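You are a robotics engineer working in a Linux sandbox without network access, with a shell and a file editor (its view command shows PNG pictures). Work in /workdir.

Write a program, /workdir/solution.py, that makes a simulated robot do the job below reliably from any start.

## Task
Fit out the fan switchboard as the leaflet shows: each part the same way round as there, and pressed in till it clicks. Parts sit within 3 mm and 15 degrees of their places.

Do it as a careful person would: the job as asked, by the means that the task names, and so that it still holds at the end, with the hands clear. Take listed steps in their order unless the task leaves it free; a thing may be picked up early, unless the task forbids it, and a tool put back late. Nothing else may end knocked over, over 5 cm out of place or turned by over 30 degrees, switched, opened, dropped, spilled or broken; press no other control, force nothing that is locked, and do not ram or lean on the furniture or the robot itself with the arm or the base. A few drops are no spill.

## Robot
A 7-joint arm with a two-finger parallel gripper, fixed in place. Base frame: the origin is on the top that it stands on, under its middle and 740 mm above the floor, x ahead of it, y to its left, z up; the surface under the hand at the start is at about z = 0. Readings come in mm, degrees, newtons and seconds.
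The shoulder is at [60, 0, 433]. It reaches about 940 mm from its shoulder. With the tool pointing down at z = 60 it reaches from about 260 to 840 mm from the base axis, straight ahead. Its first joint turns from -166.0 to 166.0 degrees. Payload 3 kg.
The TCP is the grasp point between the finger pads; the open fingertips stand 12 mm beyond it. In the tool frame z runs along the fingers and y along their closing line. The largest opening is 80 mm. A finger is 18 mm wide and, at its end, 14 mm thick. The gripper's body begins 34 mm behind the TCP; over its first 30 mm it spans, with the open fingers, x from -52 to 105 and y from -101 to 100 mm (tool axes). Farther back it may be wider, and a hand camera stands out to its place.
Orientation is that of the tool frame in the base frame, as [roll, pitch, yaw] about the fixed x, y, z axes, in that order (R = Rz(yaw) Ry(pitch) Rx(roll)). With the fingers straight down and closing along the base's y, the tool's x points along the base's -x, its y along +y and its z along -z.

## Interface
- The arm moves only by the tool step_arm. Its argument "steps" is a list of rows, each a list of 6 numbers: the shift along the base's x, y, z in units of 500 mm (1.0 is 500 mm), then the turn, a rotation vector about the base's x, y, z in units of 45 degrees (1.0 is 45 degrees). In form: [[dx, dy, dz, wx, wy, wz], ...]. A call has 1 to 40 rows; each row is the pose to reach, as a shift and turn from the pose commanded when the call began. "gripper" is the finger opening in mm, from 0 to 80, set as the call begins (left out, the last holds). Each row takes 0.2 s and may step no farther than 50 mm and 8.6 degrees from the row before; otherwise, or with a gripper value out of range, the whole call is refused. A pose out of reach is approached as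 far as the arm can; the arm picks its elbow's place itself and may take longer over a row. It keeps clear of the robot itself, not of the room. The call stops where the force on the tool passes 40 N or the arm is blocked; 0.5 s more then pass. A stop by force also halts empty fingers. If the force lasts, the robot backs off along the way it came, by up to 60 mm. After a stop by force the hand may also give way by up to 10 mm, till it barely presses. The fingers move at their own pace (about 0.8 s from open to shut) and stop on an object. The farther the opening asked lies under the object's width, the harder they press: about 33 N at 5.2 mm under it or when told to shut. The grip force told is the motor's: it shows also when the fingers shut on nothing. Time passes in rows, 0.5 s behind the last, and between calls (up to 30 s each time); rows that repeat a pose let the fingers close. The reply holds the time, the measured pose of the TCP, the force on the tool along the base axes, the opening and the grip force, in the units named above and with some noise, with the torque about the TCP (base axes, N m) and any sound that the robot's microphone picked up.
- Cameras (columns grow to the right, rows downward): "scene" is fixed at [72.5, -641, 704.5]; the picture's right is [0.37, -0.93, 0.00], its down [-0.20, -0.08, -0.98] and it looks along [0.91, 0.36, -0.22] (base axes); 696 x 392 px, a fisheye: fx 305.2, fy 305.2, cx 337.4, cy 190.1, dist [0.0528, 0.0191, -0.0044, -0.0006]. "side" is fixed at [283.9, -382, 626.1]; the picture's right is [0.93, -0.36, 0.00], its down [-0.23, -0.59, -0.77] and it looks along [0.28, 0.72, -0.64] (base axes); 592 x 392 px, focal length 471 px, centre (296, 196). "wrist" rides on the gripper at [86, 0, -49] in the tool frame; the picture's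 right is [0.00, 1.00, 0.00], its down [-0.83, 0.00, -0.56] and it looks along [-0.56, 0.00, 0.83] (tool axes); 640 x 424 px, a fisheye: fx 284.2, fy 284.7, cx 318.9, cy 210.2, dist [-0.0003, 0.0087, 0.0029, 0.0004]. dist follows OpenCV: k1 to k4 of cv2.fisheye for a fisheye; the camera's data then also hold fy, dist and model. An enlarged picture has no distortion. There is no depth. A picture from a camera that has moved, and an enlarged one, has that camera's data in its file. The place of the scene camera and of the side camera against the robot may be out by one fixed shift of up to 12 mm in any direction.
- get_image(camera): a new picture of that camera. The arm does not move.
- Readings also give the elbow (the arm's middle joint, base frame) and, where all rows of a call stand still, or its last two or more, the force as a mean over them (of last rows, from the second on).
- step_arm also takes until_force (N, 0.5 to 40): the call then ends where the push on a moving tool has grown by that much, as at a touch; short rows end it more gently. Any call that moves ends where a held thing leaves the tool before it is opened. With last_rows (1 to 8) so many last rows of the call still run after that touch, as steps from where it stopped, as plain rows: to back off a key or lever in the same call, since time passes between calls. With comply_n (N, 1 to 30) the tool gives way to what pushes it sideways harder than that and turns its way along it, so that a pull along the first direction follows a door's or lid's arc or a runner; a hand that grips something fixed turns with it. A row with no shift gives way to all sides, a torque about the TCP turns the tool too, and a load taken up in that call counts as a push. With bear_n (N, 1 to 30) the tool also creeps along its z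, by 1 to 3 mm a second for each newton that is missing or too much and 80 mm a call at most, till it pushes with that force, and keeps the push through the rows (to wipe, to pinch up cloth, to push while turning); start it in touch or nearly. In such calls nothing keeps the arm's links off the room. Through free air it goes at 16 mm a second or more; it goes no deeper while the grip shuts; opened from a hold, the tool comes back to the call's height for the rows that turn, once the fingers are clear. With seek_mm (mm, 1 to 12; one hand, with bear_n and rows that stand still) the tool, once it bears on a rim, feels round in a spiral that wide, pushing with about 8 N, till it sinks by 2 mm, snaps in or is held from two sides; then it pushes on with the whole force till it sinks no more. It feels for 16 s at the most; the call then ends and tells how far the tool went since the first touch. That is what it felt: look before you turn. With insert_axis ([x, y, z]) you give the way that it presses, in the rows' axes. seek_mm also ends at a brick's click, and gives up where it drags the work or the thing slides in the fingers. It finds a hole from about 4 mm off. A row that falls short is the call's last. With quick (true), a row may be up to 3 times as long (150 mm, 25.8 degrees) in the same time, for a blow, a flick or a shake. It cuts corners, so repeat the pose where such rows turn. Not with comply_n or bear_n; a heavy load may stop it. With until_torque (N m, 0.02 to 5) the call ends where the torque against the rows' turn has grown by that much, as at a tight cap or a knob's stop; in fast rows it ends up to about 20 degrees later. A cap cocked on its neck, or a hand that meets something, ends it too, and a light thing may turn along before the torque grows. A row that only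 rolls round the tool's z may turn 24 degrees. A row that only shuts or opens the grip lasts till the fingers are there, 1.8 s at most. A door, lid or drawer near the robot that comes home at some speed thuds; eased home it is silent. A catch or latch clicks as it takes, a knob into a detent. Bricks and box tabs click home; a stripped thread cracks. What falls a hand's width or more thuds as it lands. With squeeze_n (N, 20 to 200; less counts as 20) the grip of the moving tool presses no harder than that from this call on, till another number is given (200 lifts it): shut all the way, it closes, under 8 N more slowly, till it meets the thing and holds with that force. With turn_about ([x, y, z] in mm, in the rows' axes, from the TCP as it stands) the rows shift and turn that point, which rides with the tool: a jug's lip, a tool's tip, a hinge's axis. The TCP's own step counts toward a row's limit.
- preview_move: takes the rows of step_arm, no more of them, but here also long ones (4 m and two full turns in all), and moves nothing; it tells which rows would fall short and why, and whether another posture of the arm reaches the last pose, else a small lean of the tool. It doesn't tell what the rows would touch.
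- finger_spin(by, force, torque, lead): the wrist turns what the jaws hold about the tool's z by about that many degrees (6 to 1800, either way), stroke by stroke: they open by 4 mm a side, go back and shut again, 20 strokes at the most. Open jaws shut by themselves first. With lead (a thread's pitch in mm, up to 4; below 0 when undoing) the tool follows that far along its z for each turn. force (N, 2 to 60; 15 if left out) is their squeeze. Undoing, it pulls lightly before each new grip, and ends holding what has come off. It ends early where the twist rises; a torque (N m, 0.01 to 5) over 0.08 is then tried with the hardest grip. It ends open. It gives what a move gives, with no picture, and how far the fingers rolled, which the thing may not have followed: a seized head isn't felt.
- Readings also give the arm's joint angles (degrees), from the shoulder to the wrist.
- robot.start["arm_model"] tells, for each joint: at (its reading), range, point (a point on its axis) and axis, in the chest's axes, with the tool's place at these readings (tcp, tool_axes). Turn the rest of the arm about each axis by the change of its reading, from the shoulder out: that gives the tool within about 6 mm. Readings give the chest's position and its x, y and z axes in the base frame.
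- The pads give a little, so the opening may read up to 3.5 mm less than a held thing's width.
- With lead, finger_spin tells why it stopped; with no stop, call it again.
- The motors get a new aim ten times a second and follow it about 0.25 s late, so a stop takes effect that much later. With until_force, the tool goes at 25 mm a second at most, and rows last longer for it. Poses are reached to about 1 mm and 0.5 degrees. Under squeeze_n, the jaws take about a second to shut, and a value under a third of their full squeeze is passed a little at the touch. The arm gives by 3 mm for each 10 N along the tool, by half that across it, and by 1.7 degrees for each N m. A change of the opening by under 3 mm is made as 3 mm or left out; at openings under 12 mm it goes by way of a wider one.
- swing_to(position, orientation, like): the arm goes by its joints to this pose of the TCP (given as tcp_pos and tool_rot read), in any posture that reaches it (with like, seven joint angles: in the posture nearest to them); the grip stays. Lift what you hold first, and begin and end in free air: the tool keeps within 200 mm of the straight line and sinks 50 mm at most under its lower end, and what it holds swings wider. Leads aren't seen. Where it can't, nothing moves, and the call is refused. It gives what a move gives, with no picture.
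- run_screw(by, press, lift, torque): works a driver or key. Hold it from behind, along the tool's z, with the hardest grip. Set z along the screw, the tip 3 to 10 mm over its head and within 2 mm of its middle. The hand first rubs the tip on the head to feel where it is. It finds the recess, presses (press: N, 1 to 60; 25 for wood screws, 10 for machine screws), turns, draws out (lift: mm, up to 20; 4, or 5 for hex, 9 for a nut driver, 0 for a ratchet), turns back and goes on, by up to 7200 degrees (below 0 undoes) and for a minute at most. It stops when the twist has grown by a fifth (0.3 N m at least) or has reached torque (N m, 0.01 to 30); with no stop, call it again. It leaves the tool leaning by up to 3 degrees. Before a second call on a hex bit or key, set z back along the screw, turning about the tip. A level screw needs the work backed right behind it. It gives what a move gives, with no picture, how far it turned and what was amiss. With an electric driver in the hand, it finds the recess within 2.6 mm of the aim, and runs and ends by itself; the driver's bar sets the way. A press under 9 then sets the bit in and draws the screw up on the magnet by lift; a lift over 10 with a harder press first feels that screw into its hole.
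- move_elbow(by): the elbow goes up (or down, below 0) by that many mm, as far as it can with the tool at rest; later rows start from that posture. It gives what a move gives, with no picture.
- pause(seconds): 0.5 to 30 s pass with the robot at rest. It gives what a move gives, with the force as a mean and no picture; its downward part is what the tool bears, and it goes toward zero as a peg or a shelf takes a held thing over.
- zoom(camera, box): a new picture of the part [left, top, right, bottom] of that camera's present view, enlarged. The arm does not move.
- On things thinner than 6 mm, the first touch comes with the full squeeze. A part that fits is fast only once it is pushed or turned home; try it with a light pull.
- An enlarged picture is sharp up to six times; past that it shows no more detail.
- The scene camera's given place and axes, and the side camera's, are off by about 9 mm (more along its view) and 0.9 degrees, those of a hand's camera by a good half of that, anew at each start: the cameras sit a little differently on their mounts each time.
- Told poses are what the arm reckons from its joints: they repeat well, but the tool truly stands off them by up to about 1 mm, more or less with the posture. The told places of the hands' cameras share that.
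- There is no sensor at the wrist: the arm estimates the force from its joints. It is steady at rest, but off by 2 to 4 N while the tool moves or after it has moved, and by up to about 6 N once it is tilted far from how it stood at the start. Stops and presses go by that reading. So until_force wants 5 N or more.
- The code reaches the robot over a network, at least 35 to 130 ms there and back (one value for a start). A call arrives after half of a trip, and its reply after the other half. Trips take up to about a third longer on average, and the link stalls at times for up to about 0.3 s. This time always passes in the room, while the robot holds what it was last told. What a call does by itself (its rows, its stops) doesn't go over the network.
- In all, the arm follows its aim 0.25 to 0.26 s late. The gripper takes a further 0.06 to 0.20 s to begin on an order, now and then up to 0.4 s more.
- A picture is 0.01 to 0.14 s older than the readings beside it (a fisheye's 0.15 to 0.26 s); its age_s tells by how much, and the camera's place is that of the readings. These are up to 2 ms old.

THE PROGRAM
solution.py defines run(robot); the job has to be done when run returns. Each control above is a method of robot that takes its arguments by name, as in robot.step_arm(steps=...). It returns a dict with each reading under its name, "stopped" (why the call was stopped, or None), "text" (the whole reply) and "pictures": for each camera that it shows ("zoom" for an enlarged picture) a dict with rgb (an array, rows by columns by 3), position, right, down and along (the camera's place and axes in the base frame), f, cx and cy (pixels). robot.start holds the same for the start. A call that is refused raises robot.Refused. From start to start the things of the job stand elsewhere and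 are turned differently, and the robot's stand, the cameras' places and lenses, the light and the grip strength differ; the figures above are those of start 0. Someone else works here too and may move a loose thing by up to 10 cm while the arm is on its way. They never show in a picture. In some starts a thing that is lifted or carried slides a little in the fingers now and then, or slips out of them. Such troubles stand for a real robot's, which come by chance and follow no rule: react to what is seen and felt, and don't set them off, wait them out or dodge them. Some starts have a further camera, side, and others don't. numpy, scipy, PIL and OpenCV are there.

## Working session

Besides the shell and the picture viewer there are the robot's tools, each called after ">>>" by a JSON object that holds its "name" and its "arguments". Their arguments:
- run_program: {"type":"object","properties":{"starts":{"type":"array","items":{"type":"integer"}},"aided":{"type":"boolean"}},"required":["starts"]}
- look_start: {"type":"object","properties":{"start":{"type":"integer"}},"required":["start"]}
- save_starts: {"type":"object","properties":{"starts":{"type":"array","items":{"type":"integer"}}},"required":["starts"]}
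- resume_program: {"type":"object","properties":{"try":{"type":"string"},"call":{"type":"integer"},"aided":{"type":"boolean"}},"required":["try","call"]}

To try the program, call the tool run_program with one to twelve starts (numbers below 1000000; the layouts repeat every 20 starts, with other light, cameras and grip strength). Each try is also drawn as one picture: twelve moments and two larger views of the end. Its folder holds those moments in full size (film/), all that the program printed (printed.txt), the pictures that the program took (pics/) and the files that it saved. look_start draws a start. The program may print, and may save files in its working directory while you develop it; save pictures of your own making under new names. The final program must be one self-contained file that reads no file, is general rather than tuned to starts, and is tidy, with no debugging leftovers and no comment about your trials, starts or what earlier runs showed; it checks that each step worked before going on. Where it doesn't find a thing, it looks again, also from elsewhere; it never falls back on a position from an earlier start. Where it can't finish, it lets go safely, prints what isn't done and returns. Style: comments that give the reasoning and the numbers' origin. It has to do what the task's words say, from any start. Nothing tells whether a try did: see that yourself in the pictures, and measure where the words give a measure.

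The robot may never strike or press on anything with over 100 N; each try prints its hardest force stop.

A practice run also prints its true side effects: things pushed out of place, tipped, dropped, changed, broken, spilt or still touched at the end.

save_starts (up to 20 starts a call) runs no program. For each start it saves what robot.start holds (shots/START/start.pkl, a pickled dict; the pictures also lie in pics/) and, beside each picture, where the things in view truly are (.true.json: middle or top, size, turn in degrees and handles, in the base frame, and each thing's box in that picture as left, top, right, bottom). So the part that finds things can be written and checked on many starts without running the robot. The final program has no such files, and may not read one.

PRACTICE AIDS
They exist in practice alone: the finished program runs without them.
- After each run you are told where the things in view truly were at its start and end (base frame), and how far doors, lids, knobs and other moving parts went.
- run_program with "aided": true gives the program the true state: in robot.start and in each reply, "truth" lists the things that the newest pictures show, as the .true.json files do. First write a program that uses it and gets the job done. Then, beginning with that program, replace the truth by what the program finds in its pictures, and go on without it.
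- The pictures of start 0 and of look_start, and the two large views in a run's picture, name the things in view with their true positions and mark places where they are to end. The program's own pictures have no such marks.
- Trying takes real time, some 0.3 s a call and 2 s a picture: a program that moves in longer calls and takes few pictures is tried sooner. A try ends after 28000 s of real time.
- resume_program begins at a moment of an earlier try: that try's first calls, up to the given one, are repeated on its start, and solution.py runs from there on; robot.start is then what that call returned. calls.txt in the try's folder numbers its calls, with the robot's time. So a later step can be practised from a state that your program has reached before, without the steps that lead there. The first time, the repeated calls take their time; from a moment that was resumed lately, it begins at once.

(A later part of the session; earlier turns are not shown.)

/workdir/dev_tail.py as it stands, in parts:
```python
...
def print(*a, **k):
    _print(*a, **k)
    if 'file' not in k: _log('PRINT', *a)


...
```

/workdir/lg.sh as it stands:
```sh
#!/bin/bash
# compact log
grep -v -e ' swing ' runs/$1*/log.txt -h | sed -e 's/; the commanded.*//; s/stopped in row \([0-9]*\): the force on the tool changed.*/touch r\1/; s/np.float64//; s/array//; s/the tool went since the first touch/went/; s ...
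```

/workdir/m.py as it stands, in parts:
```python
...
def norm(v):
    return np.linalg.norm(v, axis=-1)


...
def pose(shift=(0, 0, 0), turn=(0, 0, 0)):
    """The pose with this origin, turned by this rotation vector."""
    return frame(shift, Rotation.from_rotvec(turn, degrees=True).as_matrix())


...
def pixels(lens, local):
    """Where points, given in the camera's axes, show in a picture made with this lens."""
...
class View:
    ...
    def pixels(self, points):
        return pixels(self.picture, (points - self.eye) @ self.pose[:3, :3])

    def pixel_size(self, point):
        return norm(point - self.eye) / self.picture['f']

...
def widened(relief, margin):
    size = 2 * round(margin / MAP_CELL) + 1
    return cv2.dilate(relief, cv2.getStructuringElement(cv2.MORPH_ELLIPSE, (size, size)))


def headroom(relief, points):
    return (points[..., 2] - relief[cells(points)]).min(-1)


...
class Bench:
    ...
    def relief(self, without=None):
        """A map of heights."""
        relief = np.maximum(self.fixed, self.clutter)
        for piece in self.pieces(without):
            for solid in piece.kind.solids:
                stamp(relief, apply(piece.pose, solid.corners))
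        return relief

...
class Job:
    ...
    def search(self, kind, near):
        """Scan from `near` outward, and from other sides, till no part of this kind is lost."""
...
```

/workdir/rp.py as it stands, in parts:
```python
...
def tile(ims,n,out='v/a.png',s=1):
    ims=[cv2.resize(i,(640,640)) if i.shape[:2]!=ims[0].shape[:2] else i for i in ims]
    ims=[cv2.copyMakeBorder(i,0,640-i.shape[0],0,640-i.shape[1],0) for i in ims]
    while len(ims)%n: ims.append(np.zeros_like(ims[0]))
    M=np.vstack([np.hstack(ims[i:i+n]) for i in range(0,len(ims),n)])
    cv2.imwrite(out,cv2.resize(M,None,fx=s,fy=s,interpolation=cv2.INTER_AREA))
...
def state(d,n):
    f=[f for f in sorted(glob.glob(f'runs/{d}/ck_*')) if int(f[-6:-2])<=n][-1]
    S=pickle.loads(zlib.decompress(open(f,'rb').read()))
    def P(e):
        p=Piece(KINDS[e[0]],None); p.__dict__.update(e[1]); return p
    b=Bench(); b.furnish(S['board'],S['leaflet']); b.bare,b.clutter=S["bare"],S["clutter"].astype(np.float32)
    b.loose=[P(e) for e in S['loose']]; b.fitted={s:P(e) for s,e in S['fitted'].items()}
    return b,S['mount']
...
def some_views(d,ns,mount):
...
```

>>> {"name": "run_program", "arguments": {"starts": [60,61,62,63,64,65,68,72,76,77,78,79]}}

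```text
start 60: the program ran to its end; ended at 7616 s after 4507 calls; force stops 0; side effects: none; picture: runs/021_start60/film.png
truly, at the start (base frame, mm): white switch module middle [760.0, 284.0, 11.0], turned 22.0 degrees; white switch module middle [659.0, 405.0, 11.0], turned 156.0 degrees; white switch module middle [649.0, 39.0, 11.0], turned -114.0 degrees; white switch module middle [732.0, 375.0, 11.0], turned -154.0 degrees; red indicator module middle [446.0, 306.0, 11.0], turned -159.0 degrees; ivory fuse holder middle [816.0, 334.0, 11.0], turned 32.0 degrees; cream fan regulator middle [413.0, -14.0, 20.0], turned -43.0 degrees; grey dimmer module middle [728.0, 116.0, 11.0], turned 25.0 degrees; white socket module middle [392.0, 219.0, 15.0], turned 48.0 degrees; green fuse carrier middle [564.0, 355.0, 8.0], turned 138.0 degrees; blue regulator knob middle [275.0, 173.0, 8.0], turned 148.0 degrees; black dimmer knob middle [391.0, 45.0, 8.0], turned 174.0 degrees; red scrap tray middle [204.0, -154.0, 12.0], turned -135.0 degrees; leaflet middle [765.0, -58.0, 133.0], turned -135.0 degrees; fan switchboard middle [554.0, 153.0, 23.0], turned -135.0 degrees
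truly, at the end (base frame, mm): white switch module middle [590.0, 138.0, 42.0], turned -135.0 degrees; white switch module middle [611.0, 159.0, 42.0], turned -135.0 degrees; white switch module middle [632.0, 180.0, 42.0], turned -135.0 degrees; white switch module middle [568.0, 117.0, 42.0], turned -135.0 degrees; red indicator module middle [547.0, 95.0, 41.0], turned -135.0 degrees; ivory fuse holder middle [526.0, 74.0, 39.0], turned -134.0 degrees; cream fan regulator middle [572.0, 222.0, 44.0], turned -135.0 degrees; grey dimmer module middle [528.0, 178.0, 44.0], turned -135.0 degrees; white socket module middle [483.0, 133.0, 39.0], turned -135.0 degrees; green fuse carrier middle [526.0, 74.0, 57.0], turned -134.0 degrees; blue regulator knob middle [572.0, 222.0, 63.0], turned -134.0 degrees; black dimmer knob middle [528.0, 178.0, 63.0], turned 100.0 degrees; fan switchboard middle [553.0, 152.0, 23.0], turned -135.0 degrees; leaflet middle [765.0, -58.0, 133.0], turned -135.0 degrees
Step 2: the arm stopped in row 14: the held thing left the tool.
Step 2: the white switch is not where it was.
Step 2: the white switch is not where it was.
Step 2: the white switch is not where it was.
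Step 2: the white switch is not where it was.
Step 2: the white switch is not where it was.
Step 2: the white switch is not where it was.
Step 2: the white switch is not where it was.
Step 2: the white switch is not where it was.
Step 3: the white switch is not where it was.
Step 3: the white switch is not where it was.
Step 3: the white switch is not where it was.
Step 3: the white switch is not where it was.
Step 3: the white switch is not where it was.
Step 3: the white switch is not where it was.
Step 3: the white switch is not where it was.
Step 3: the white switch is not where it was.
Step 4: the white switch is not where it was.
Step 4: the white switch is not where it was.
Step 4: the white switch is not where it was.
Step 4: the white switch is not where it was.
Step 4: the white switch is not where it was.
Step 4: the white switch is not where it was.
Step 4: the white switch is not where it was.
Step 4: the white switch is not where it was.
Step 7: the arm stopped in row 20: the held thing left the tool.
Step 9: the fingers met something on the way down.
Step 9: the fingers met something on the way down.
Step 9: the arm stopped in row 10: the held thing left the tool.
Step 9: the arm stopped in row 3: the held thing left the tool.
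All parts are fitted.
calls 4507 cpu 1358

start 61: the program ran to its end; ended at 1105 s after 638 calls; force stops 0; side effects: none; picture: runs/021_start61/film.png
truly, at the start (base frame, mm): white switch module middle [294.0, 187.0, 11.0], turned 58.0 degrees; white switch module middle [458.0, 388.0, 11.0], turned -138.0 degrees; white switch module middle [726.0, 268.0, 11.0], turned -163.0 degrees; white switch module middle [569.0, 394.0, 11.0], turned -27.0 degrees; red indicator module middle [657.0, 469.0, 11.0], turned 45.0 degrees; ivory fuse holder middle [679.0, 337.0, 11.0], turned 11.0 degrees; cream fan regulator middle [651.0, 120.0, 20.0], turned -32.0 degrees; grey dimmer module middle [462.0, -64.0, 11.0], turned -34.0 degrees; white socket module middle [414.0, 315.0, 15.0], turned -37.0 degrees; green fuse carrier middle [827.0, 342.0, 8.0], turned 75.0 degrees; blue regulator knob middle [367.0, 251.0, 8.0], turned 15.0 degrees; black dimmer knob middle [560.0, 8.0, 8.0], turned -22.0 degrees; fan switchboard middle [518.0, 189.0, 23.0], turned -135.0 degrees
truly, at the end (base frame, mm): white switch module middle [597.0, 216.0, 42.0], turned -135.0 degrees; white switch module middle [575.0, 195.0, 42.0], turned -134.0 degrees; white switch module middle [533.0, 152.0, 42.0], turned -135.0 degrees; white switch module middle [554.0, 174.0, 42.0], turned -135.0 degrees; red indicator module middle [512.0, 131.0, 41.0], turned 45.0 degrees; ivory fuse holder middle [491.0, 109.0, 39.0], turned -135.0 degrees; cream fan regulator middle [537.0, 258.0, 44.0], turned -135.0 degrees; grey dimmer module middle [493.0, 213.0, 44.0], turned 45.0 degrees; white socket module middle [448.0, 169.0, 39.0], turned -134.0 degrees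; green fuse carrier middle [491.0, 109.0, 57.0], turned -135.0 degrees; blue regulator knob middle [537.0, 258.0, 63.0], turned -136.0 degrees; black dimmer knob middle [493.0, 213.0, 63.0], turned -86.0 degrees; fan switchboard middle [518.0, 188.0, 23.0], turned -135.0 degrees; leaflet middle [711.0, -41.0, 133.0], turned -135.0 degrees
Step 11: the black dimmer knob is not where it was.
All parts are fitted.
calls 638 cpu 79

start 62: the program ran to its end; ended at 1242 s after 709 calls; force stops 0; side effects: none; picture: runs/021_start62/film.png
truly, at the start (base frame, mm): white switch module middle [723.0, 189.0, 11.0], turned -72.0 degrees; white switch module middle [802.0, 325.0, 11.0], turned -152.0 degrees; white switch module middle [510.0, 350.0, 11.0], turned 82.0 degrees; white switch module middle [398.0, 321.0, 11.0], turned -132.0 degrees; red indicator module middle [361.0, 241.0, 11.0], turned 121.0 degrees; ivory fuse holder middle [629.0, 339.0, 11.0], turned -68.0 degrees; cream fan regulator middle [286.0, 120.0, 20.0], turned -92.0 degrees; grey dimmer module middle [285.0, -79.0, 11.0], turned 64.0 degrees; white socket module middle [313.0, 30.0, 15.0], turned 144.0 degrees; green fuse carrier middle [455.0, 429.0, 8.0], turned 107.0 degrees; blue regulator knob middle [212.0, 75.0, 8.0], turned 36.0 degrees; black dimmer knob middle [421.0, -25.0, 8.0], turned 16.0 degrees; leaflet middle [592.0, -75.0, 133.0], turned -130.0 degrees; fan switchboard middle [483.0, 153.0, 23.0], turned -135.0 degrees
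truly, at the end (base frame, mm): white switch module middle [518.0, 138.0, 42.0], turned -135.0 degrees; white switch module middle [497.0, 117.0, 42.0], turned -135.0 degrees; white switch module middle [539.0, 160.0, 42.0], turned -135.0 degrees; white switch module middle [560.0, 181.0, 42.0], turned -135.0 degrees; red indicator module middle [475.0, 96.0, 41.0], turned 45.0 degrees; ivory fuse holder middle [454.0, 75.0, 39.0], turned -135.0 degrees; cream fan regulator middle [501.0, 223.0, 44.0], turned -135.0 degrees; grey dimmer module middle [456.0, 179.0, 44.0], turned -134.0 degrees; white socket module middle [412.0, 134.0, 39.0], turned -135.0 degrees; green fuse carrier middle [454.0, 75.0, 57.0], turned 46.0 degrees; blue regulator knob middle [501.0, 223.0, 63.0], turned -135.0 degrees; black dimmer knob middle [456.0, 179.0, 63.0], turned 92.0 degrees; fan switchboard middle [482.0, 153.0, 23.0], turned -135.0 degrees; leaflet middle [592.0, -75.0, 133.0], turned -130.0 degrees
Step 2: the arm stopped in row 20: the held thing left the tool.
Step 4: the arm stopped in row 6: the held thing left the tool.
Step 7: the arm stopped in row 14: the held thing left the tool.
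All parts are fitted.
calls 709 cpu 99

start 63: the program ran to its end; ended at 1186 s after 644 calls; force stops 0; side effects: none; picture: runs/021_start63/film.png
truly, at the start (base frame, mm): white switch module middle [363.0, 641.0, 11.0], turned 94.0 degrees; white switch module middle [50.0, 580.0, 11.0], turned -164.0 degrees; white switch module middle [375.0, 696.0, 11.0], turned -87.0 degrees; white switch module middle [238.0, 728.0, 11.0], turned 144.0 degrees; red indicator module middle [487.0, 710.0, 11.0], turned 26.0 degrees; ivory fuse holder middle [271.0, 611.0, 11.0], turned 31.0 degrees; cream fan regulator middle [410.0, 311.0, 20.0], turned -18.0 degrees; grey dimmer module middle [137.0, 391.0, 11.0], turned -24.0 degrees; white socket module middle [327.0, 269.0, 15.0], turned -120.0 degrees; green fuse carrier middle [158.0, 794.0, 8.0], turned 34.0 degrees; blue regulator knob middle [153.0, 257.0, 8.0], turned 77.0 degrees; black dimmer knob middle [176.0, 91.0, 8.0], turned -70.0 degrees; fan switchboard middle [283.0, 450.0, 23.0], turned -90.0 degrees
truly, at the end (base frame, mm): white switch module middle [318.0, 495.0, 42.0], turned -90.0 degrees; white switch module middle [318.0, 525.0, 42.0], turned -89.0 degrees; white switch module middle [319.0, 435.0, 42.0], turned -89.0 degrees; white switch module middle [319.0, 465.0, 42.0], turned -89.0 degrees; red indicator module middle [319.0, 405.0, 41.0], turned 91.0 degrees; ivory fuse holder middle [320.0, 375.0, 39.0], turned 90.0 degrees; cream fan regulator middle [246.0, 512.0, 44.0], turned -89.0 degrees; grey dimmer module middle [247.0, 449.0, 44.0], turned -90.0 degrees; white socket module middle [247.0, 386.0, 39.0], turned -89.0 degrees; green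 fuse carrier middle [320.0, 375.0, 57.0], turned 91.0 degrees; blue regulator knob middle [246.0, 512.0, 63.0], turned -90.0 degrees; black dimmer knob middle [247.0, 449.0, 63.0], turned -11.0 degrees; fan switchboard middle [283.0, 450.0, 23.0], turned -89.0 degrees; leaflet middle [567.0, 397.0, 133.0], turned -94.0 degrees
All parts are fitted.
calls 644 cpu 94

start 64: the program ran to its end; ended at 1200 s after 672 calls; force stops 0; side effects: none; picture: runs/021_start64/film.png
truly, at the start (base frame, mm): white switch module middle [451.0, -72.0, 11.0], turned 46.0 degrees; white switch module middle [27.0, -199.0, 11.0], turned -127.0 degrees; white switch module middle [425.0, -367.0, 11.0], turned 168.0 degrees; white switch module middle [276.0, -91.0, 11.0], turned 99.0 degrees; red indicator module middle [381.0, -179.0, 11.0], turned -145.0 degrees; ivory fuse holder middle [295.0, -10.0, 11.0], turned -108.0 degrees; cream fan regulator middle [138.0, -665.0, 20.0], turned 69.0 degrees; grey dimmer module middle [456.0, -667.0, 11.0], turned 102.0 degrees; white socket module middle [370.0, -525.0, 15.0], turned 119.0 degrees; green fuse carrier middle [95.0, -383.0, 8.0], turned 29.0 degrees; blue regulator knob middle [252.0, -652.0, 8.0], turned -8.0 degrees; black dimmer knob middle [202.0, -553.0, 8.0], turned 68.0 degrees; fan switchboard middle [283.0, -350.0, 23.0], turned -90.0 degrees; leaflet middle [570.0, -340.0, 133.0], turned -91.0 degrees
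truly, at the end (base frame, mm): white switch module middle [318.0, -335.0, 42.0], turned -90.0 degrees; white switch module middle [318.0, -275.0, 42.0], turned -90.0 degrees; white switch module middle [318.0, -365.0, 42.0], turned -90.0 degrees; white switch module middle [318.0, -305.0, 42.0], turned -90.0 degrees; red indicator module middle [319.0, -395.0, 41.0], turned -90.0 degrees; ivory fuse holder middle [318.0, -425.0, 39.0], turned 90.0 degrees; cream fan regulator middle [246.0, -287.0, 44.0], turned -90.0 degrees; grey dimmer module middle [246.0, -350.0, 44.0], turned 90.0 degrees; white socket module middle [246.0, -413.0, 39.0], turned -90.0 degrees; green fuse carrier middle [318.0, -425.0, 57.0], turned 90.0 degrees; blue regulator knob middle [246.0, -287.0, 63.0], turned -89.0 degrees; black dimmer knob middle [246.0, -350.0, 63.0], turned 7.0 degrees; fan switchboard middle [282.0, -350.0, 23.0], turned -90.0 degrees; leaflet middle [570.0, -340.0, 133.0], turned -91.0 degrees
Step 7: the green fuse carrier is not where it was.
All parts are fitted.
calls 672 cpu 82

start 65: the program ran to its end; ended at 1238 s after 692 calls; force stops 0; side effects: none; picture: runs/021_start65/film.png
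truly, at the start (base frame, mm): white switch module middle [755.0, 381.0, 11.0], turned -102.0 degrees; white switch module middle [674.0, 145.0, 11.0], turned -154.0 degrees; white switch module middle [409.0, 346.0, 11.0], turned 93.0 degrees; white switch module middle [535.0, 5.0, 11.0], turned 123.0 degrees; red indicator module middle [490.0, 367.0, 11.0], turned 155.0 degrees; ivory fuse holder middle [627.0, 272.0, 11.0], turned 86.0 degrees; cream fan regulator middle [293.0, -41.0, 20.0], turned 53.0 degrees; grey dimmer module middle [234.0, 195.0, 11.0], turned 93.0 degrees; white socket module middle [185.0, 38.0, 15.0], turned -87.0 degrees; green fuse carrier middle [382.0, 263.0, 8.0], turned -35.0 degrees; blue regulator knob middle [281.0, 88.0, 8.0], turned 5.0 degrees; black dimmer knob middle [219.0, -86.0, 8.0], turned 83.0 degrees; fan switchboard middle [483.0, 153.0, 23.0], turned -135.0 degrees; leaflet middle [694.0, -58.0, 133.0], turned -135.0 degrees
truly, at the end (base frame, mm): white switch module middle [498.0, 116.0, 42.0], turned -134.0 degrees; white switch module middle [519.0, 137.0, 42.0], turned -135.0 degrees; white switch module middle [540.0, 158.0, 42.0], turned -135.0 degrees; white switch module middle [561.0, 180.0, 42.0], turned -135.0 degrees; red indicator module middle [476.0, 95.0, 41.0], turned -135.0 degrees; ivory fuse holder middle [455.0, 74.0, 39.0], turned -135.0 degrees; cream fan regulator middle [502.0, 222.0, 44.0], turned -135.0 degrees; grey dimmer module middle [458.0, 177.0, 44.0], turned -134.0 degrees; white socket module middle [413.0, 133.0, 39.0], turned -135.0 degrees; green fuse carrier middle [455.0, 74.0, 57.0], turned 45.0 degrees; blue regulator knob middle [502.0, 222.0, 63.0], turned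 -136.0 degrees; black dimmer knob middle [458.0, 178.0, 63.0], turned 98.0 degrees; fan switchboard middle [483.0, 152.0, 23.0], turned -135.0 degrees; leaflet middle [694.0, -58.0, 133.0], turned -135.0 degrees
All parts are fitted.
calls 692 cpu 100

start 68: the program ran to its end; ended at 1157 s after 667 calls; force stops 1, the hardest at 48 N; side effects: none; picture: runs/021_start68/film.png
truly, at the start (base frame, mm): white switch module middle [660.0, -230.0, 11.0], turned 5.0 degrees; white switch module middle [426.0, -155.0, 11.0], turned 57.0 degrees; white switch module middle [244.0, -171.0, 11.0], turned -108.0 degrees; white switch module middle [502.0, -439.0, 11.0], turned -55.0 degrees; red indicator module middle [692.0, -386.0, 11.0], turned 76.0 degrees; ivory fuse holder middle [534.0, -359.0, 11.0], turned 34.0 degrees; cream fan regulator middle [8.0, -225.0, 20.0], turned 8.0 degrees; grey dimmer module middle [393.0, -432.0, 11.0], turned 33.0 degrees; white socket module middle [137.0, -366.0, 15.0], turned 154.0 degrees; green fuse carrier middle [646.0, -295.0, 8.0], turned -78.0 degrees; blue regulator knob middle [34.0, -428.0, 8.0], turned -19.0 degrees; black dimmer knob middle [62.0, -265.0, 8.0], turned 104.0 degrees; fan switchboard middle [350.0, -283.0, 23.0], turned 180.0 degrees
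truly, at the end (base frame, mm): white switch module middle [334.0, -319.0, 42.0], turned -180.0 degrees; white switch module middle [394.0, -318.0, 42.0], turned 180.0 degrees; white switch module middle [424.0, -319.0, 42.0], turned -180.0 degrees; white switch module middle [364.0, -319.0, 42.0], turned -180.0 degrees; red indicator module middle [304.0, -319.0, 41.0], turned 0.0 degrees; ivory fuse holder middle [274.0, -319.0, 39.0], turned 0.0 degrees; cream fan regulator middle [412.0, -247.0, 44.0], turned -180.0 degrees; grey dimmer module middle [349.0, -247.0, 44.0], turned -180.0 degrees; white socket module middle [286.0, -247.0, 39.0], turned -180.0 degrees; green fuse carrier middle [274.0, -319.0, 57.0], turned 0.0 degrees; blue regulator knob middle [412.0, -247.0, 63.0], turned -180.0 degrees; black dimmer knob middle [349.0, -247.0, 63.0], turned 134.0 degrees; fan switchboard middle [349.0, -283.0, 23.0], turned -180.0 degrees; leaflet middle [350.0, -582.0, 133.0], turned 180.0 degrees
Step 2: the arm stopped in row 19: the held thing left the tool.
Step 2: the white switch is not where it was.
Step 6: the part in view is the cream fan regulator.
All parts are fitted.
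calls 667 cpu 103

start 72: the program ran to its end; ended at 1127 s after 645 calls; force stops 0; side effects: none; picture: runs/021_start72/film.png
truly, at the start (base frame, mm): white switch module middle [790.0, -257.0, 11.0], turned 145.0 degrees; white switch module middle [497.0, -75.0, 11.0], turned 100.0 degrees; white switch module middle [279.0, -368.0, 11.0], turned -138.0 degrees; white switch module middle [666.0, -134.0, 11.0], turned -178.0 degrees; red indicator module middle [659.0, -42.0, 11.0], turned 31.0 degrees; ivory fuse holder middle [684.0, -260.0, 11.0], turned -158.0 degrees; cream fan regulator middle [124.0, -408.0, 20.0], turned -146.0 degrees; grey dimmer module middle [129.0, -255.0, 11.0], turned -73.0 degrees; white socket module middle [238.0, -275.0, 15.0], turned 157.0 degrees; green fuse carrier middle [502.0, -379.0, 8.0], turned -99.0 degrees; blue regulator knob middle [394.0, -374.0, 8.0], turned -130.0 degrees; black dimmer knob middle [353.0, -80.0, 8.0], turned -8.0 degrees; leaflet middle [426.0, -522.0, 133.0], turned -178.0 degrees; red scrap tray middle [-15.0, -203.0, 12.0], turned 180.0 degrees
truly, at the end (base frame, mm): white switch module middle [436.0, -268.0, 42.0], turned -180.0 degrees; white switch module middle [496.0, -268.0, 42.0], turned -180.0 degrees; white switch module middle [526.0, -268.0, 42.0], turned 180.0 degrees; white switch module middle [466.0, -268.0, 42.0], turned -180.0 degrees; red indicator module middle [406.0, -268.0, 41.0], turned 0.0 degrees; ivory fuse holder middle [376.0, -268.0, 39.0], turned 0.0 degrees; cream fan regulator middle [514.0, -196.0, 44.0], turned -180.0 degrees; grey dimmer module middle [451.0, -196.0, 44.0], turned 1.0 degrees; white socket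 module middle [388.0, -196.0, 39.0], turned 180.0 degrees; green fuse carrier middle [375.0, -268.0, 57.0], turned 0.0 degrees; blue regulator knob middle [514.0, -196.0, 63.0], turned -180.0 degrees; black dimmer knob middle [450.0, -196.0, 63.0], turned 52.0 degrees; fan switchboard middle [451.0, -232.0, 23.0], turned 180.0 degrees; leaflet middle [426.0, -522.0, 133.0], turned -178.0 degrees
Step 5: the arm stopped in row 3: the held thing left the tool.
Step 7: the arm stopped in row 20: the held thing left the tool.
All parts are fitted.
calls 645 cpu 85

start 76: the program ran to its end; ended at 1200 s after 696 calls; force stops 0; side effects: none; picture: runs/021_start76/film.png
truly, at the start (base frame, mm): white switch module middle [520.0, 374.0, 11.0], turned 11.0 degrees; white switch module middle [271.0, 214.0, 11.0], turned -117.0 degrees; white switch module middle [411.0, -64.0, 11.0], turned -85.0 degrees; white switch module middle [719.0, 319.0, 11.0], turned 138.0 degrees; red indicator module middle [781.0, 155.0, 11.0], turned 136.0 degrees; ivory fuse holder middle [606.0, 360.0, 11.0], turned 75.0 degrees; cream fan regulator middle [290.0, 5.0, 20.0], turned -88.0 degrees; grey dimmer module middle [301.0, -177.0, 11.0], turned 74.0 degrees; white socket module middle [231.0, 59.0, 15.0], turned -14.0 degrees; green fuse carrier middle [630.0, 86.0, 8.0], turned 107.0 degrees; blue regulator knob middle [257.0, -84.0, 8.0], turned -67.0 degrees; black dimmer knob middle [318.0, 175.0, 8.0], turned 7.0 degrees; leaflet middle [644.0, -93.0, 133.0], turned -136.0 degrees; fan switchboard middle [448.0, 118.0, 23.0], turned -135.0 degrees
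truly, at the end (base frame, mm): white switch module middle [484.0, 103.0, 42.0], turned -134.0 degrees; white switch module middle [526.0, 145.0, 42.0], turned -134.0 degrees; white switch module middle [505.0, 124.0, 42.0], turned -135.0 degrees; white switch module middle [463.0, 81.0, 42.0], turned -134.0 degrees; red indicator module middle [441.0, 60.0, 41.0], turned 45.0 degrees; ivory fuse holder middle [420.0, 39.0, 39.0], turned -135.0 degrees; cream fan regulator middle [466.0, 187.0, 44.0], turned -135.0 degrees; grey dimmer module middle [422.0, 143.0, 44.0], turned -134.0 degrees; white socket module middle [378.0, 98.0, 39.0], turned -135.0 degrees; green fuse carrier middle [420.0, 38.0, 57.0], turned -135.0 degrees; blue regulator knob middle [466.0, 187.0, 63.0], turned -136.0 degrees; black dimmer knob middle [422.0, 143.0, 63.0], turned -99.0 degrees; fan switchboard middle [448.0, 117.0, 23.0], turned -135.0 degrees; leaflet middle [644.0, -93.0, 133.0], turned -136.0 degrees
Step 9: the fingers did not close on the grey dimmer as planned.
All parts are fitted.
calls 696 cpu 86

start 77: the program ran to its end; ended at 1230 s after 679 calls; force stops 0; side effects: none; picture: runs/021_start77/film.png
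truly, at the start (base frame, mm): white switch module middle [59.0, 533.0, 11.0], turned -124.0 degrees; white switch module middle [242.0, 697.0, 11.0], turned 137.0 degrees; white switch module middle [151.0, 627.0, 11.0], turned -82.0 degrees; white switch module middle [321.0, 668.0, 11.0], turned 114.0 degrees; red indicator module middle [328.0, 761.0, 11.0], turned 152.0 degrees; ivory fuse holder middle [85.0, 742.0, 11.0], turned -146.0 degrees; cream fan regulator middle [219.0, 240.0, 20.0], turned -93.0 degrees; grey dimmer module middle [296.0, 178.0, 11.0], turned 168.0 degrees; white socket module middle [55.0, 306.0, 15.0], turned -28.0 degrees; green fuse carrier middle [246.0, 775.0, 8.0], turned 93.0 degrees; blue regulator knob middle [440.0, 125.0, 8.0], turned 129.0 degrees; black dimmer knob middle [44.0, 382.0, 8.0], turned 61.0 degrees; leaflet middle [513.0, 425.0, 133.0], turned -85.0 degrees; fan switchboard middle [233.0, 450.0, 23.0], turned -90.0 degrees
truly, at the end (base frame, mm): white switch module middle [269.0, 524.0, 42.0], turned -89.0 degrees; white switch module middle [269.0, 434.0, 42.0], turned -90.0 degrees; white switch module middle [269.0, 494.0, 42.0], turned -90.0 degrees; white switch module middle [269.0, 464.0, 42.0], turned -89.0 degrees; red indicator module middle [269.0, 404.0, 41.0], turned -89.0 degrees; ivory fuse holder middle [269.0, 374.0, 39.0], turned -90.0 degrees; cream fan regulator middle [197.0, 512.0, 44.0], turned -90.0 degrees; grey dimmer module middle [197.0, 449.0, 44.0], turned 91.0 degrees; white socket module middle [197.0, 386.0, 39.0], turned -90.0 degrees; green fuse carrier middle [269.0, 374.0, 57.0], turned 90.0 degrees; blue regulator knob middle [197.0, 512.0, 63.0], turned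 -92.0 degrees; black dimmer knob middle [197.0, 449.0, 63.0], turned -29.0 degrees; fan switchboard middle [233.0, 449.0, 23.0], turned -90.0 degrees; leaflet middle [513.0, 425.0, 133.0], turned -85.0 degrees
Step 1: the arm stopped in row 5: the held thing left the tool.
Step 7: the arm stopped in row 19: the held thing left the tool.
Step 7: the green fuse carrier is not in the fingers as planned.
Step 7: the green fuse carrier is not where it was.
All parts are fitted.
calls 679 cpu 87

start 78: the program ran to its end; ended at 1458 s after 844 calls; force stops 0; side effects: none; picture: runs/021_start78/film.png
truly, at the start (base frame, mm): white switch module middle [429.0, -422.0, 11.0], turned -95.0 degrees; white switch module middle [412.0, -166.0, 11.0], turned 74.0 degrees; white switch module middle [577.0, -115.0, 11.0], turned 29.0 degrees; white switch module middle [659.0, -271.0, 11.0], turned -148.0 degrees; red indicator module middle [621.0, -480.0, 11.0], turned 179.0 degrees; ivory fuse holder middle [531.0, -366.0, 11.0], turned -97.0 degrees; cream fan regulator middle [175.0, -258.0, 20.0], turned -6.0 degrees; grey dimmer module middle [26.0, -216.0, 11.0], turned 48.0 degrees; white socket module middle [65.0, -464.0, 15.0], turned -127.0 degrees; green fuse carrier middle [547.0, -185.0, 8.0], turned -146.0 degrees; blue regulator knob middle [113.0, -330.0, 8.0], turned 132.0 degrees; black dimmer knob middle [221.0, -97.0, 8.0], turned -148.0 degrees
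truly, at the end (base frame, mm): white switch module middle [364.0, -318.0, 42.0], turned -179.0 degrees; white switch module middle [424.0, -318.0, 42.0], turned -180.0 degrees; white switch module middle [394.0, -318.0, 42.0], turned -180.0 degrees; white switch module middle [334.0, -318.0, 42.0], turned -179.0 degrees; red indicator module middle [304.0, -319.0, 41.0], turned 180.0 degrees; ivory fuse holder middle [274.0, -318.0, 39.0], turned 1.0 degrees; cream fan regulator middle [412.0, -246.0, 44.0], turned -180.0 degrees; grey dimmer module middle [349.0, -247.0, 44.0], turned 0.0 degrees; white socket module middle [286.0, -247.0, 39.0], turned 180.0 degrees; green fuse carrier middle [274.0, -318.0, 57.0], turned -180.0 degrees; blue regulator knob middle [412.0, -246.0, 63.0], turned 178.0 degrees; black dimmer knob middle [349.0, -247.0, 63.0], turned -147.0 degrees; fan switchboard middle [349.0, -282.0, 23.0], turned -180.0 degrees; leaflet middle [337.0, -577.0, 133.0], turned -179.0 degrees
Step 1: the arm stopped in row 13: the held thing left the tool.
Step 4: the white switch is not in the fingers as planned.
Step 7: the arm stopped in row 14: the held thing left the tool.
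Step 7: something is in the way on the table.
Step 7: the arm stopped in row 2: the held thing left the tool.
Step 8: the arm stopped in row 19: the held thing left the tool.
Step 9: the grey dimmer is not where it was.
All parts are fitted.
calls 844 cpu 120

start 79: the program ran to its end; ended at 1095 s after 633 calls; force stops 2, the hardest at 58 N; side effects: none; picture: runs/021_start79/film.png
truly, at the start (base frame, mm): white switch module middle [673.0, 314.0, 11.0], turned 55.0 degrees; white switch module middle [639.0, 93.0, 11.0], turned 134.0 degrees; white switch module middle [532.0, 362.0, 11.0], turned -43.0 degrees; white switch module middle [689.0, 222.0, 11.0], turned -32.0 degrees; red indicator module middle [638.0, 399.0, 11.0], turned 89.0 degrees; ivory fuse holder middle [775.0, 275.0, 11.0], turned 105.0 degrees; cream fan regulator middle [336.0, -74.0, 20.0], turned -38.0 degrees; grey dimmer module middle [270.0, 135.0, 11.0], turned 87.0 degrees; white socket module middle [439.0, -81.0, 15.0], turned -125.0 degrees; green fuse carrier middle [726.0, 406.0, 8.0], turned -173.0 degrees; blue regulator knob middle [566.0, 33.0, 8.0], turned -40.0 degrees; black dimmer knob middle [491.0, -48.0, 8.0], turned 49.0 degrees
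truly, at the end (base frame, mm): white switch module middle [462.0, 83.0, 42.0], turned -135.0 degrees; white switch module middle [505.0, 125.0, 42.0], turned -135.0 degrees; white switch module middle [526.0, 147.0, 42.0], turned -135.0 degrees; white switch module middle [483.0, 104.0, 42.0], turned -135.0 degrees; red indicator module middle [441.0, 62.0, 41.0], turned 45.0 degrees; ivory fuse holder middle [420.0, 41.0, 39.0], turned 45.0 degrees; cream fan regulator middle [467.0, 189.0, 44.0], turned -135.0 degrees; grey dimmer module middle [422.0, 144.0, 44.0], turned 46.0 degrees; white socket module middle [377.0, 100.0, 39.0], turned -135.0 degrees; green fuse carrier middle [420.0, 41.0, 57.0], turned -134.0 degrees; blue regulator knob middle [467.0, 189.0, 63.0], turned -136.0 degrees; black dimmer knob middle [422.0, 144.0, 63.0], turned 163.0 degrees; fan switchboard middle [447.0, 119.0, 23.0], turned -135.0 degrees; leaflet middle [638.0, -113.0, 133.0], turned -135.0 degrees
Step 1: the arm stopped in row 10: the held thing left the tool.
Step 2: the arm stopped in row 7: the held thing left the tool.
Step 9: the arm stopped in row 5: the held thing left the tool.
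Step 11: the arm stopped in row 7: the held thing left the tool.
All parts are fitted.
calls 633 cpu 83
```

```bash
cd /workdir; ./lg.sh 021_start60 170 | awk '/step 1 /{p=1} p' | grep -v -e 'seat \[' -e PRINT | head -48; for s in 68 79; do ./lg.sh 021_start$s 200 | grep -B3 -A4 'passed its limit'; done
```

```text
== 144 t256 step 1 white switch [642.6 410.9 9.1] up0.12 y-115
 confirm 151 [-0.7 -0.5 0.2] [-0.2 -0. 0. ] [0.87, 0.97, 0.87]
 take 155 [ 33. 727. 16. 19. 12. -122.] w 45.0 reads 45.0 cost 2.0
 put 165 [ 46. 599. 73. -49. 28. -60.]
== 165 t287 step 1 white switch [475.7 429. 0. ] up1.00 y-164
 confirm 171 [-0.1 0.3 -0. ] [-0. 0.7 2.1] [0.95, 0.95, 0.72]
 take 175 [ 46. 597. 35. 0. 0. 118.] w 45.0 reads 44.2 cost 0.2
 call 177 t 308.8 {} [680.9, 266.1, 114.3] F [-2.8, 0.2, -1.1] w 0.0 stopped in row 14: the held thing left the tool
 SETBACK 177 in travel the arm stopped in row 14: the held thing left the tool
 fallen 184 white switch 120 None
 scan 184 [681. 266.] + ['grey dimmer [649. 261. 25.] up-0.9'] - []
 fallen 188 white switch 120 None
 scan 188 [681. 266.] + [] - []
 fallen 192 white switch 120 None
 scan 192 [733. 118.] + ['grey dimmer [733. 118. 11.] up0.1'] - ['grey dimmer']
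 fallen 196 white switch 120 None
 scan 196 [649. 261.] + [] - []
 fallen 200 white switch 120 None
 scan 200 [681. 266.] + [] - []
 fallen 204 white switch 120 None
 scan 204 [723. 138.] + ['grey dimmer [733. 118. 11.] up0.1'] - ['grey dimmer']
 fallen 208 white switch 120 None
 scan 208 [554. 153.] + [] - []
 fallen 212 white switch 120 None
 scan 212 [511. 351.] + [] - []
 scan 216 [886. 301.] + [] - []
 scan 220 [695. 492.] + [] - []
 fallen 224 white switch 120 [ 56.6 143.6 49.4] up0.53 y-70
 scan 224 [681. 266.] + ['grey dimmer [650. 260. 25.] up-0.9', 'white switch [624. 20. 57.] up0.5'] - ['grey dimmer']
== 224 t374 step 1 white switch [615. 11. 49.4] up0.53 y155
 fallen 230 white switch 25 None
 SETBACK 230 in confirm the white switch is not where it was
 fallen 237 white switch 120 None
 scan 237 [626. 20.] + [] - []
 fallen 241 white switch 120 None
 scan 241 [626. 20.] + [] - []
 fallen 245 white switch 120 None
 scan 245 [733. 118.] + ['grey dimmer [733. 118. 11.] up0.1'] - ['grey dimmer']
 fallen 249 white switch 120 None
 scan 249 [650. 260.] + [] - []
 fallen 253 white switch 120 None
 scan 253 [568. -17.] + [] - []
 fallen 257 white switch 120 None
 scan 257 [626. 20.] + [] - []
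 fallen 261 white switch 120 None
 scan 261 [554. 153.] + [] - []
 fallen 265 white switch 120 None
 scan 265 [723. 138.] + ['grey dimmer [732. 118. 11.] up0.1'] - ['grey dimmer']
 seat [0.9 0.8 0.4] [0. 0. 0.] [0.97]
 line_up 483 in hand [-0.8 -0.1 -0.6] [ 0. -0.6 0. ] [0.96, 0.9] home [ 1.2 -1.5 34.8] [-0.1 -0.9 0. ]
 call 485 t 838.8 {'until_force': 8} [274.1, -320.4, 78.0] F [0.0, 0.5, 0.3] w 31.2 touch r4
 call 487 t 843.1 {'bear_n': 30, 'seek_mm': 3} [274.3, -319.8, 69.9] F [0.0, -0.1, -1.1] w 31.5 went: [0.1, 0.8, -7.9]|heard: snap|stopped in row 10: the force on the tool passed its limit at 48 N (th
 press 488 True [-1.1 0. 0.9] [ 0.2 -0.1 -0.1] F [-0.6, 0.0, -0.9]
 seat [1.1 0.7 0.3] [ 0. 0. -0.1] [0.96]
 verify 491 [ 0.2 0. -0.5] [ 0. 0.2 -0.1] [0.96, 1.0] clicked
== 491 t847 step 7 cream fan regulator [ 8.2 -225. 0.3] up1.00 y98
 line_up 309 in hand [ 0.4 0. -3.7] [ 0.1 -0.5 -0. ] [0.88, 0.89] home [ 0.5 -0.6 41.7] [-0.1 -0.5 -0.2]
 call 311 t 531.0 {'until_force': 8} [441.4, 59.1, 73.5] F [0.3, 0.9, -2.5] w 43.8 touch r5
 call 313 t 542.8 {'bear_n': 30, 'seek_mm': 3} [440.2, 61.1, 61.3] F [0.0, 2.4, -3.5] w 43.8 went: [-1.1, 2.2, -7.3]|heard: snap|sank
 call 314 t 543.4 {} [440.8, 61.1, 60.2] F [-1.7, 2.0, 1.1] w 43.8 stopped in row 1: the force on the tool passed its limit at 43 N (the readings are from af
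 press 314 True [-1. 1.2 2.1] [ 0.4 0.4 -0.2] F [-1.7, 2.0, 1.1]
 seat [0.6 0. 0.1] [-0. -0.1 -0.1] [0.95]
 verify 317 [-0.2 0.1 -0.1] [-0.1 -0.1 -0.1] [0.95, 0.89] clicked
== 317 t546 step 5 ivory fuse holder [769.9 288.8 9.1] up0.12 y15
--
 seat [ 0.4 -1.3 -0.1] [-0. -0. -0.2] [0.9]
 line_up 551 in hand [ 0.2 -0.4 0.7] [ 0.2 -0. -0. ] [1.0, 1.0] home [ 0.7 0. 45.5] [ 0.1 0.5 -0. ]
 call 553 t 948.4 {'until_force': 8} [376.5, 98.9, 58.3] F [-1.8, 1.2, -1.0] w 45.1 heard: snap|touch r7
 call 555 t 966.3 {'bear_n': 30, 'seek_mm': 3} [376.7, 98.8, 56.8] F [-0.6, 2.4, 4.3] w 45.1 went: [0.0, -0.3, -1.6]|stopped in row 10: the force on the tool passed its limit at 58 N (the readings are
 press 556 True [-0.5 0.1 0.8] [-0.7 0.2 0.4] F [0.4, 1.1, -2.6]
 seat [ 0.4 -0.7 0.3] [ 0. 0. -0.3] [0.91]
 verify 559 [ 0. -0.1 0. ] [-0. 0.1 -0. ] [0.91, 1.0] clicked
== 559 t970 step 10 black dimmer knob [489.9 -48.4 0. ] up1.00 y90
```

```bash
cd /workdir && cat > e9.py <<'E'
from rp import *
d='021_start60'; ns=[184,196,200,224]
b,mount=state(d,180); V=some_views(d,ns+[230],mount); ims=[]
for n in ns:
    v=V[n]; p=np.array([649,261,25.]); u=v.pixels(p); w=int(80/v.pixel_size(p)); c=cv2.getRectSubPix(np.ascontiguousarray(v.picture['rgb'][:,:,::-1]),(2*w,2*w),tuple(map(float,u)))
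    c=cv2.resize(c,(640,640)); cv2.putText(c,f'{n} {np.exp(v.table[0]):.0f}',(10,50),0,1.6,(0,0,255),3); ims.append(c)
ims+= [V[224].picture['rgb'][:,:,::-1].copy(),V[230].picture['rgb'][:,:,::-1].copy()]
tile(ims,3,s=0.6)
E
python e9.py; ./lg.sh 021_start60 130 | grep -e '^==' | awk '{print $2,$5,$6,$7,$8,$9,$10,$11,$12,$13}' | head -60 | cut -c1-70
```

```text
72 0 white switch [641.8 21.6 9.1] up0.12 y-24 
88 0 white switch [ 422.6 -158.2 9.1] up0.12 y-114
116 0 white switch [ 412. -228. 0.] up1.00 y147
144 1 white switch [642.6 410.9 9.1] up0.12 y-115 
165 1 white switch [475.7 429. 0. ] up1.00 y-164
224 1 white switch [615. 11. 49.4] up0.53 y155 
410 1 white switch [653.4 72. 57.7] up0.37 y-133 
504 1 white switch [653.1 24.7 43.5] up0.76 y-139 
614 1 white switch [650.4 26.9 46.2] up0.76 y-141 
801 1 white switch [663.1 56.7 68. ] up-0.36 y-128
985 1 white switch [646.4 66.6 57.1] up0.39 y-144 
1156 1 white switch [656.2 70.9 77.6] up-0.81 y-117 
1329 1 white switch [655.9 64.1 77.1] up-0.83 y-173 
1467 2 white switch [657.4 66.2 77.6] up-0.84 y-169 
1647 2 white switch [655.4 64.1 75.3] up-0.91 y-117 
1830 2 white switch [666.4 57.7 66.7] up-0.36 y-122 
2009 2 white switch [660.7 51.3 67.2] up-0.52 y-149 
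2186 2 white switch [666.9 50.7 64.4] up-0.50 y-151 
2361 2 white switch [666.2 56.1 69.8] up-0.64 y-130 
2534 2 white switch [657. 63.1 74.7] up-0.91 y-117 
2703 2 white switch [640.4 56.1 58.3] up0.26 y-161 
2761 3 white switch [652.7 25.1 44. ] up0.76 y-140
2954 3 white switch [654.6 66.9 76.4] up-0.89 y-115 
3091 3 white switch [637.9 243.8 79.6] up-0.69 y-62 
3222 3 white switch [635.7 65.9 61.4] up0.27 y-172 
3389 3 white switch [664.7 50.1 68.3] up-0.64 y-151 
3562 3 white switch [665.5 58.6 61. ] up-0.05 y-116
3667 3 white switch [651.3 25. 44.7] up0.76 y-141 
3862 3 white switch [664.8 48.8 67.7] up-0.64 y-152 
3872 4 red indicator [430.2 298.1 9.1] up0.12 y111 
3890 4 red indicator [433.6 338.6 9.1] up0.12 y132 
3908 4 red indicator [444. 348. 0.] up1.00 y-48 
3936 5 ivory fuse holder [827.5 340.5 9.1] up0.12 y-58
3950 5 ivory fuse holder [444. 348. 0.] up1.00 y-48
3978 6 green fuse carrier [554.1 363. 7.9] up-0.00 y47
3996 6 green fuse carrier [482.4 371.6 8. ] up-0.00
4016 6 green fuse carrier [492.6 381.8 0. ] up1.00
4035 6 green fuse carrier [730.7 172.1 -0.1] up1.00 y138
4059 7 cream fan regulator [412.4 -14.5 -0.1] up1.00 y-133
4093 8 grey dimmer [653.3 266.8 37. ] up-0.89 y50
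4119 8 grey dimmer [651.9 264.5 37.5] up-0.72 y-131 
4139 8 grey dimmer [655.1 269.4 37.4] up-0.71 y52 
4160 8 grey dimmer [745.1 123.8 9. ] up0.12 y-65
4182 8 grey dimmer [441.8 338.9 9.1] up0.12 y132 
4202 8 grey dimmer [452. 348. 0.] up1.00 y-48 
4219 8 grey dimmer [448.5 348.9 -0.1] up1.00 y133 
4243 9 white socket [393.1 217.6 0. ] up1.00 y-134
4287 10 black dimmer knob [391.6 44.4 0.1] up1.00 y90
4309 11 blue regulator knob [275.9 171.5 -0.1] up1.00 y90
4332 1 white switch [588.6 487.7 9.1] up0.12 y104 
4348 1 white switch [481. 370.3 9.1] up0.12 y131 
4370 1 white switch [492. 380. 0.] up1.00 y-49 
4390 2 white switch [775.3 289.8 9. ] up0.12 y113
4408 2 white switch [445.6 341.5 0. ] up1.00 y132
4438 3 white switch [715.8 366. 9.1] up0.12 y-64 
4458 3 white switch [481.1 370.4 9.1] up0.12 y-49 
4480 3 white switch [492. 380. 0.] up1.00 y131 
```

View /workdir/v/a.png

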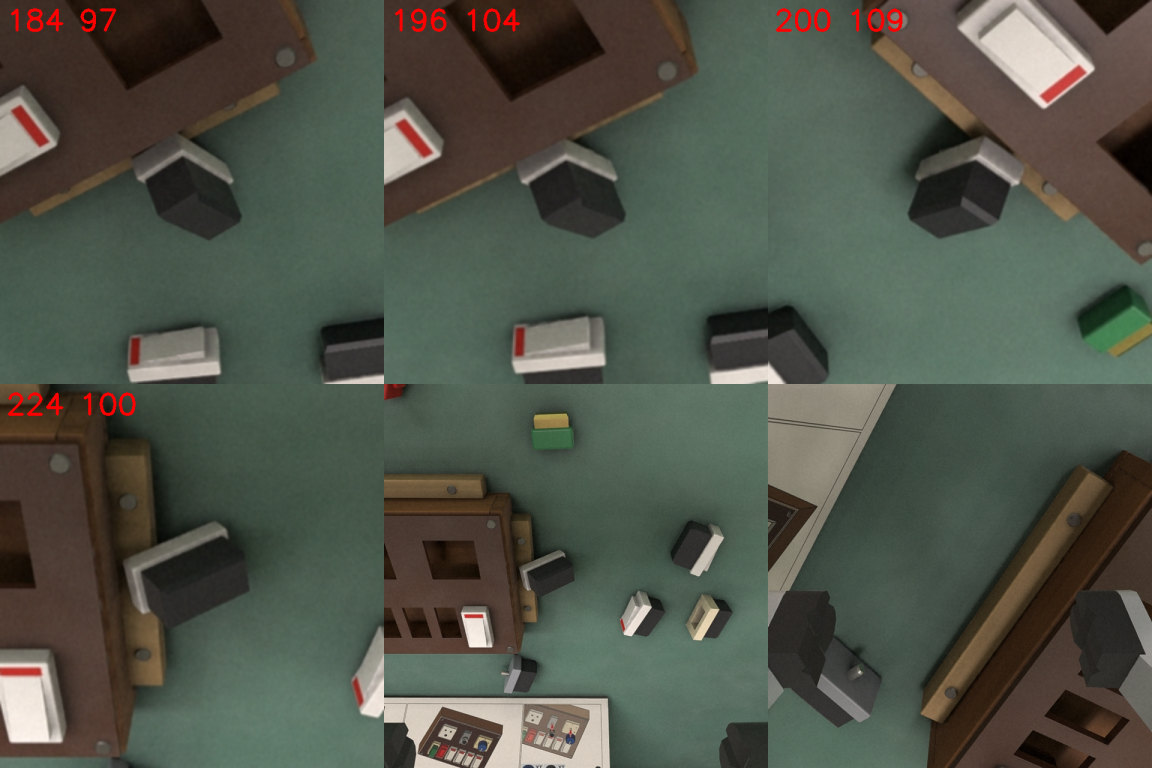

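```bash
cd /workdir && cat > e12.py <<'E'
from rp import *
import re
real,fake=[],[]
for d in sorted(glob.glob('runs/01[89]_*')+glob.glob('runs/02[01]_*')):
    d=d[5:]; L=open(f'runs/{d}/log.txt').read().split('\n== ')[1:]
    for blk in L:
        n=int(blk.split()[0]); head=blk.split('\n')[0]
        z=np.array(re.search(r'\[(.*?)\]',head)[1].split(),float)
        up=float(re.search(r'up(\S+)',head)[1])
        if z[2]<1.5 and up>0.99 or abs(z[2]-9)<1.3 and abs(up)<0.13: continue
        b,mount=state(d,n); p=min(b.loose,key=lambda p:norm(p.pose[:3,3]-z))
        if not p.perched: continue
        h=round(float(headroom(widened(b.relief(p),8),p.corners))); b.clutter[:]=0
        h2=round(float(headroom(widened(b.relief(p),8),p.corners)))
        first=[l for l in blk.split('\n') if 'SETBACK' in l or ' take ' in l]
        (real if first and ' take ' in first[0] else fake).append((d[-2:],h,h2))
print('taken',*[f'{a}:{h}/{g}' for a,h,g in real]); print('not',*[f'{a}:{h}/{g}' for a,h,g in fake])
E
python e12.py
```

```text
taken 18:1/1 18:-22/-22 18:-15/-15 18:-6/-6 18:-15/-15 19:2/2 19:-16/-16 19:-38/-38 19:-9/-9 19:-23/-23 19:-36/-36 19:-36/-36 39:-14/-14 39:-4/-4 43:0/0 43:9/9 44:0/0 44:-6/-6 44:-8/-8 44:1/1 44:-12/-12 44:-1/-1 44:-1/-1 44:-4/-4 45:-23/-23 45:0/0 45:-7/-7 52:-4/-4 52:-9/-9 57:-6/-6 57:36/36 57:3/3 60:-13/-13 60:-12/-12 78:-3/-3
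not 19:-14/-14 19:-17/-17 19:-24/-24 19:-22/-22 19:-40/-40 19:-11/-11 19:-26/-26 19:-12/-12 19:-22/-22 19:-39/-39 19:-12/-12 19:-53/-53 19:-3/-3 19:-20/-20 19:-23/-23 19:-35/-35 19:-32/-32 19:-36/-36 19:-40/-40 19:-42/-42 19:-35/-35 19:-7/-7 19:-34/-34 39:19/19 45:0/0 45:0/0 52:-3/-3 57:-17/-17 60:35/35 60:43/43 60:37/37 60:40/40 60:43/43 60:41/41 60:45/45 60:38/38 60:39/39 60:38/38 60:41/41 60:37/37 60:34/34 60:41/41 60:37/37 60:46/46 60:38/38 60:39/39 60:-1/-1 60:19/19 60:37/37 60:46/46 60:38/38 60:37/37
```

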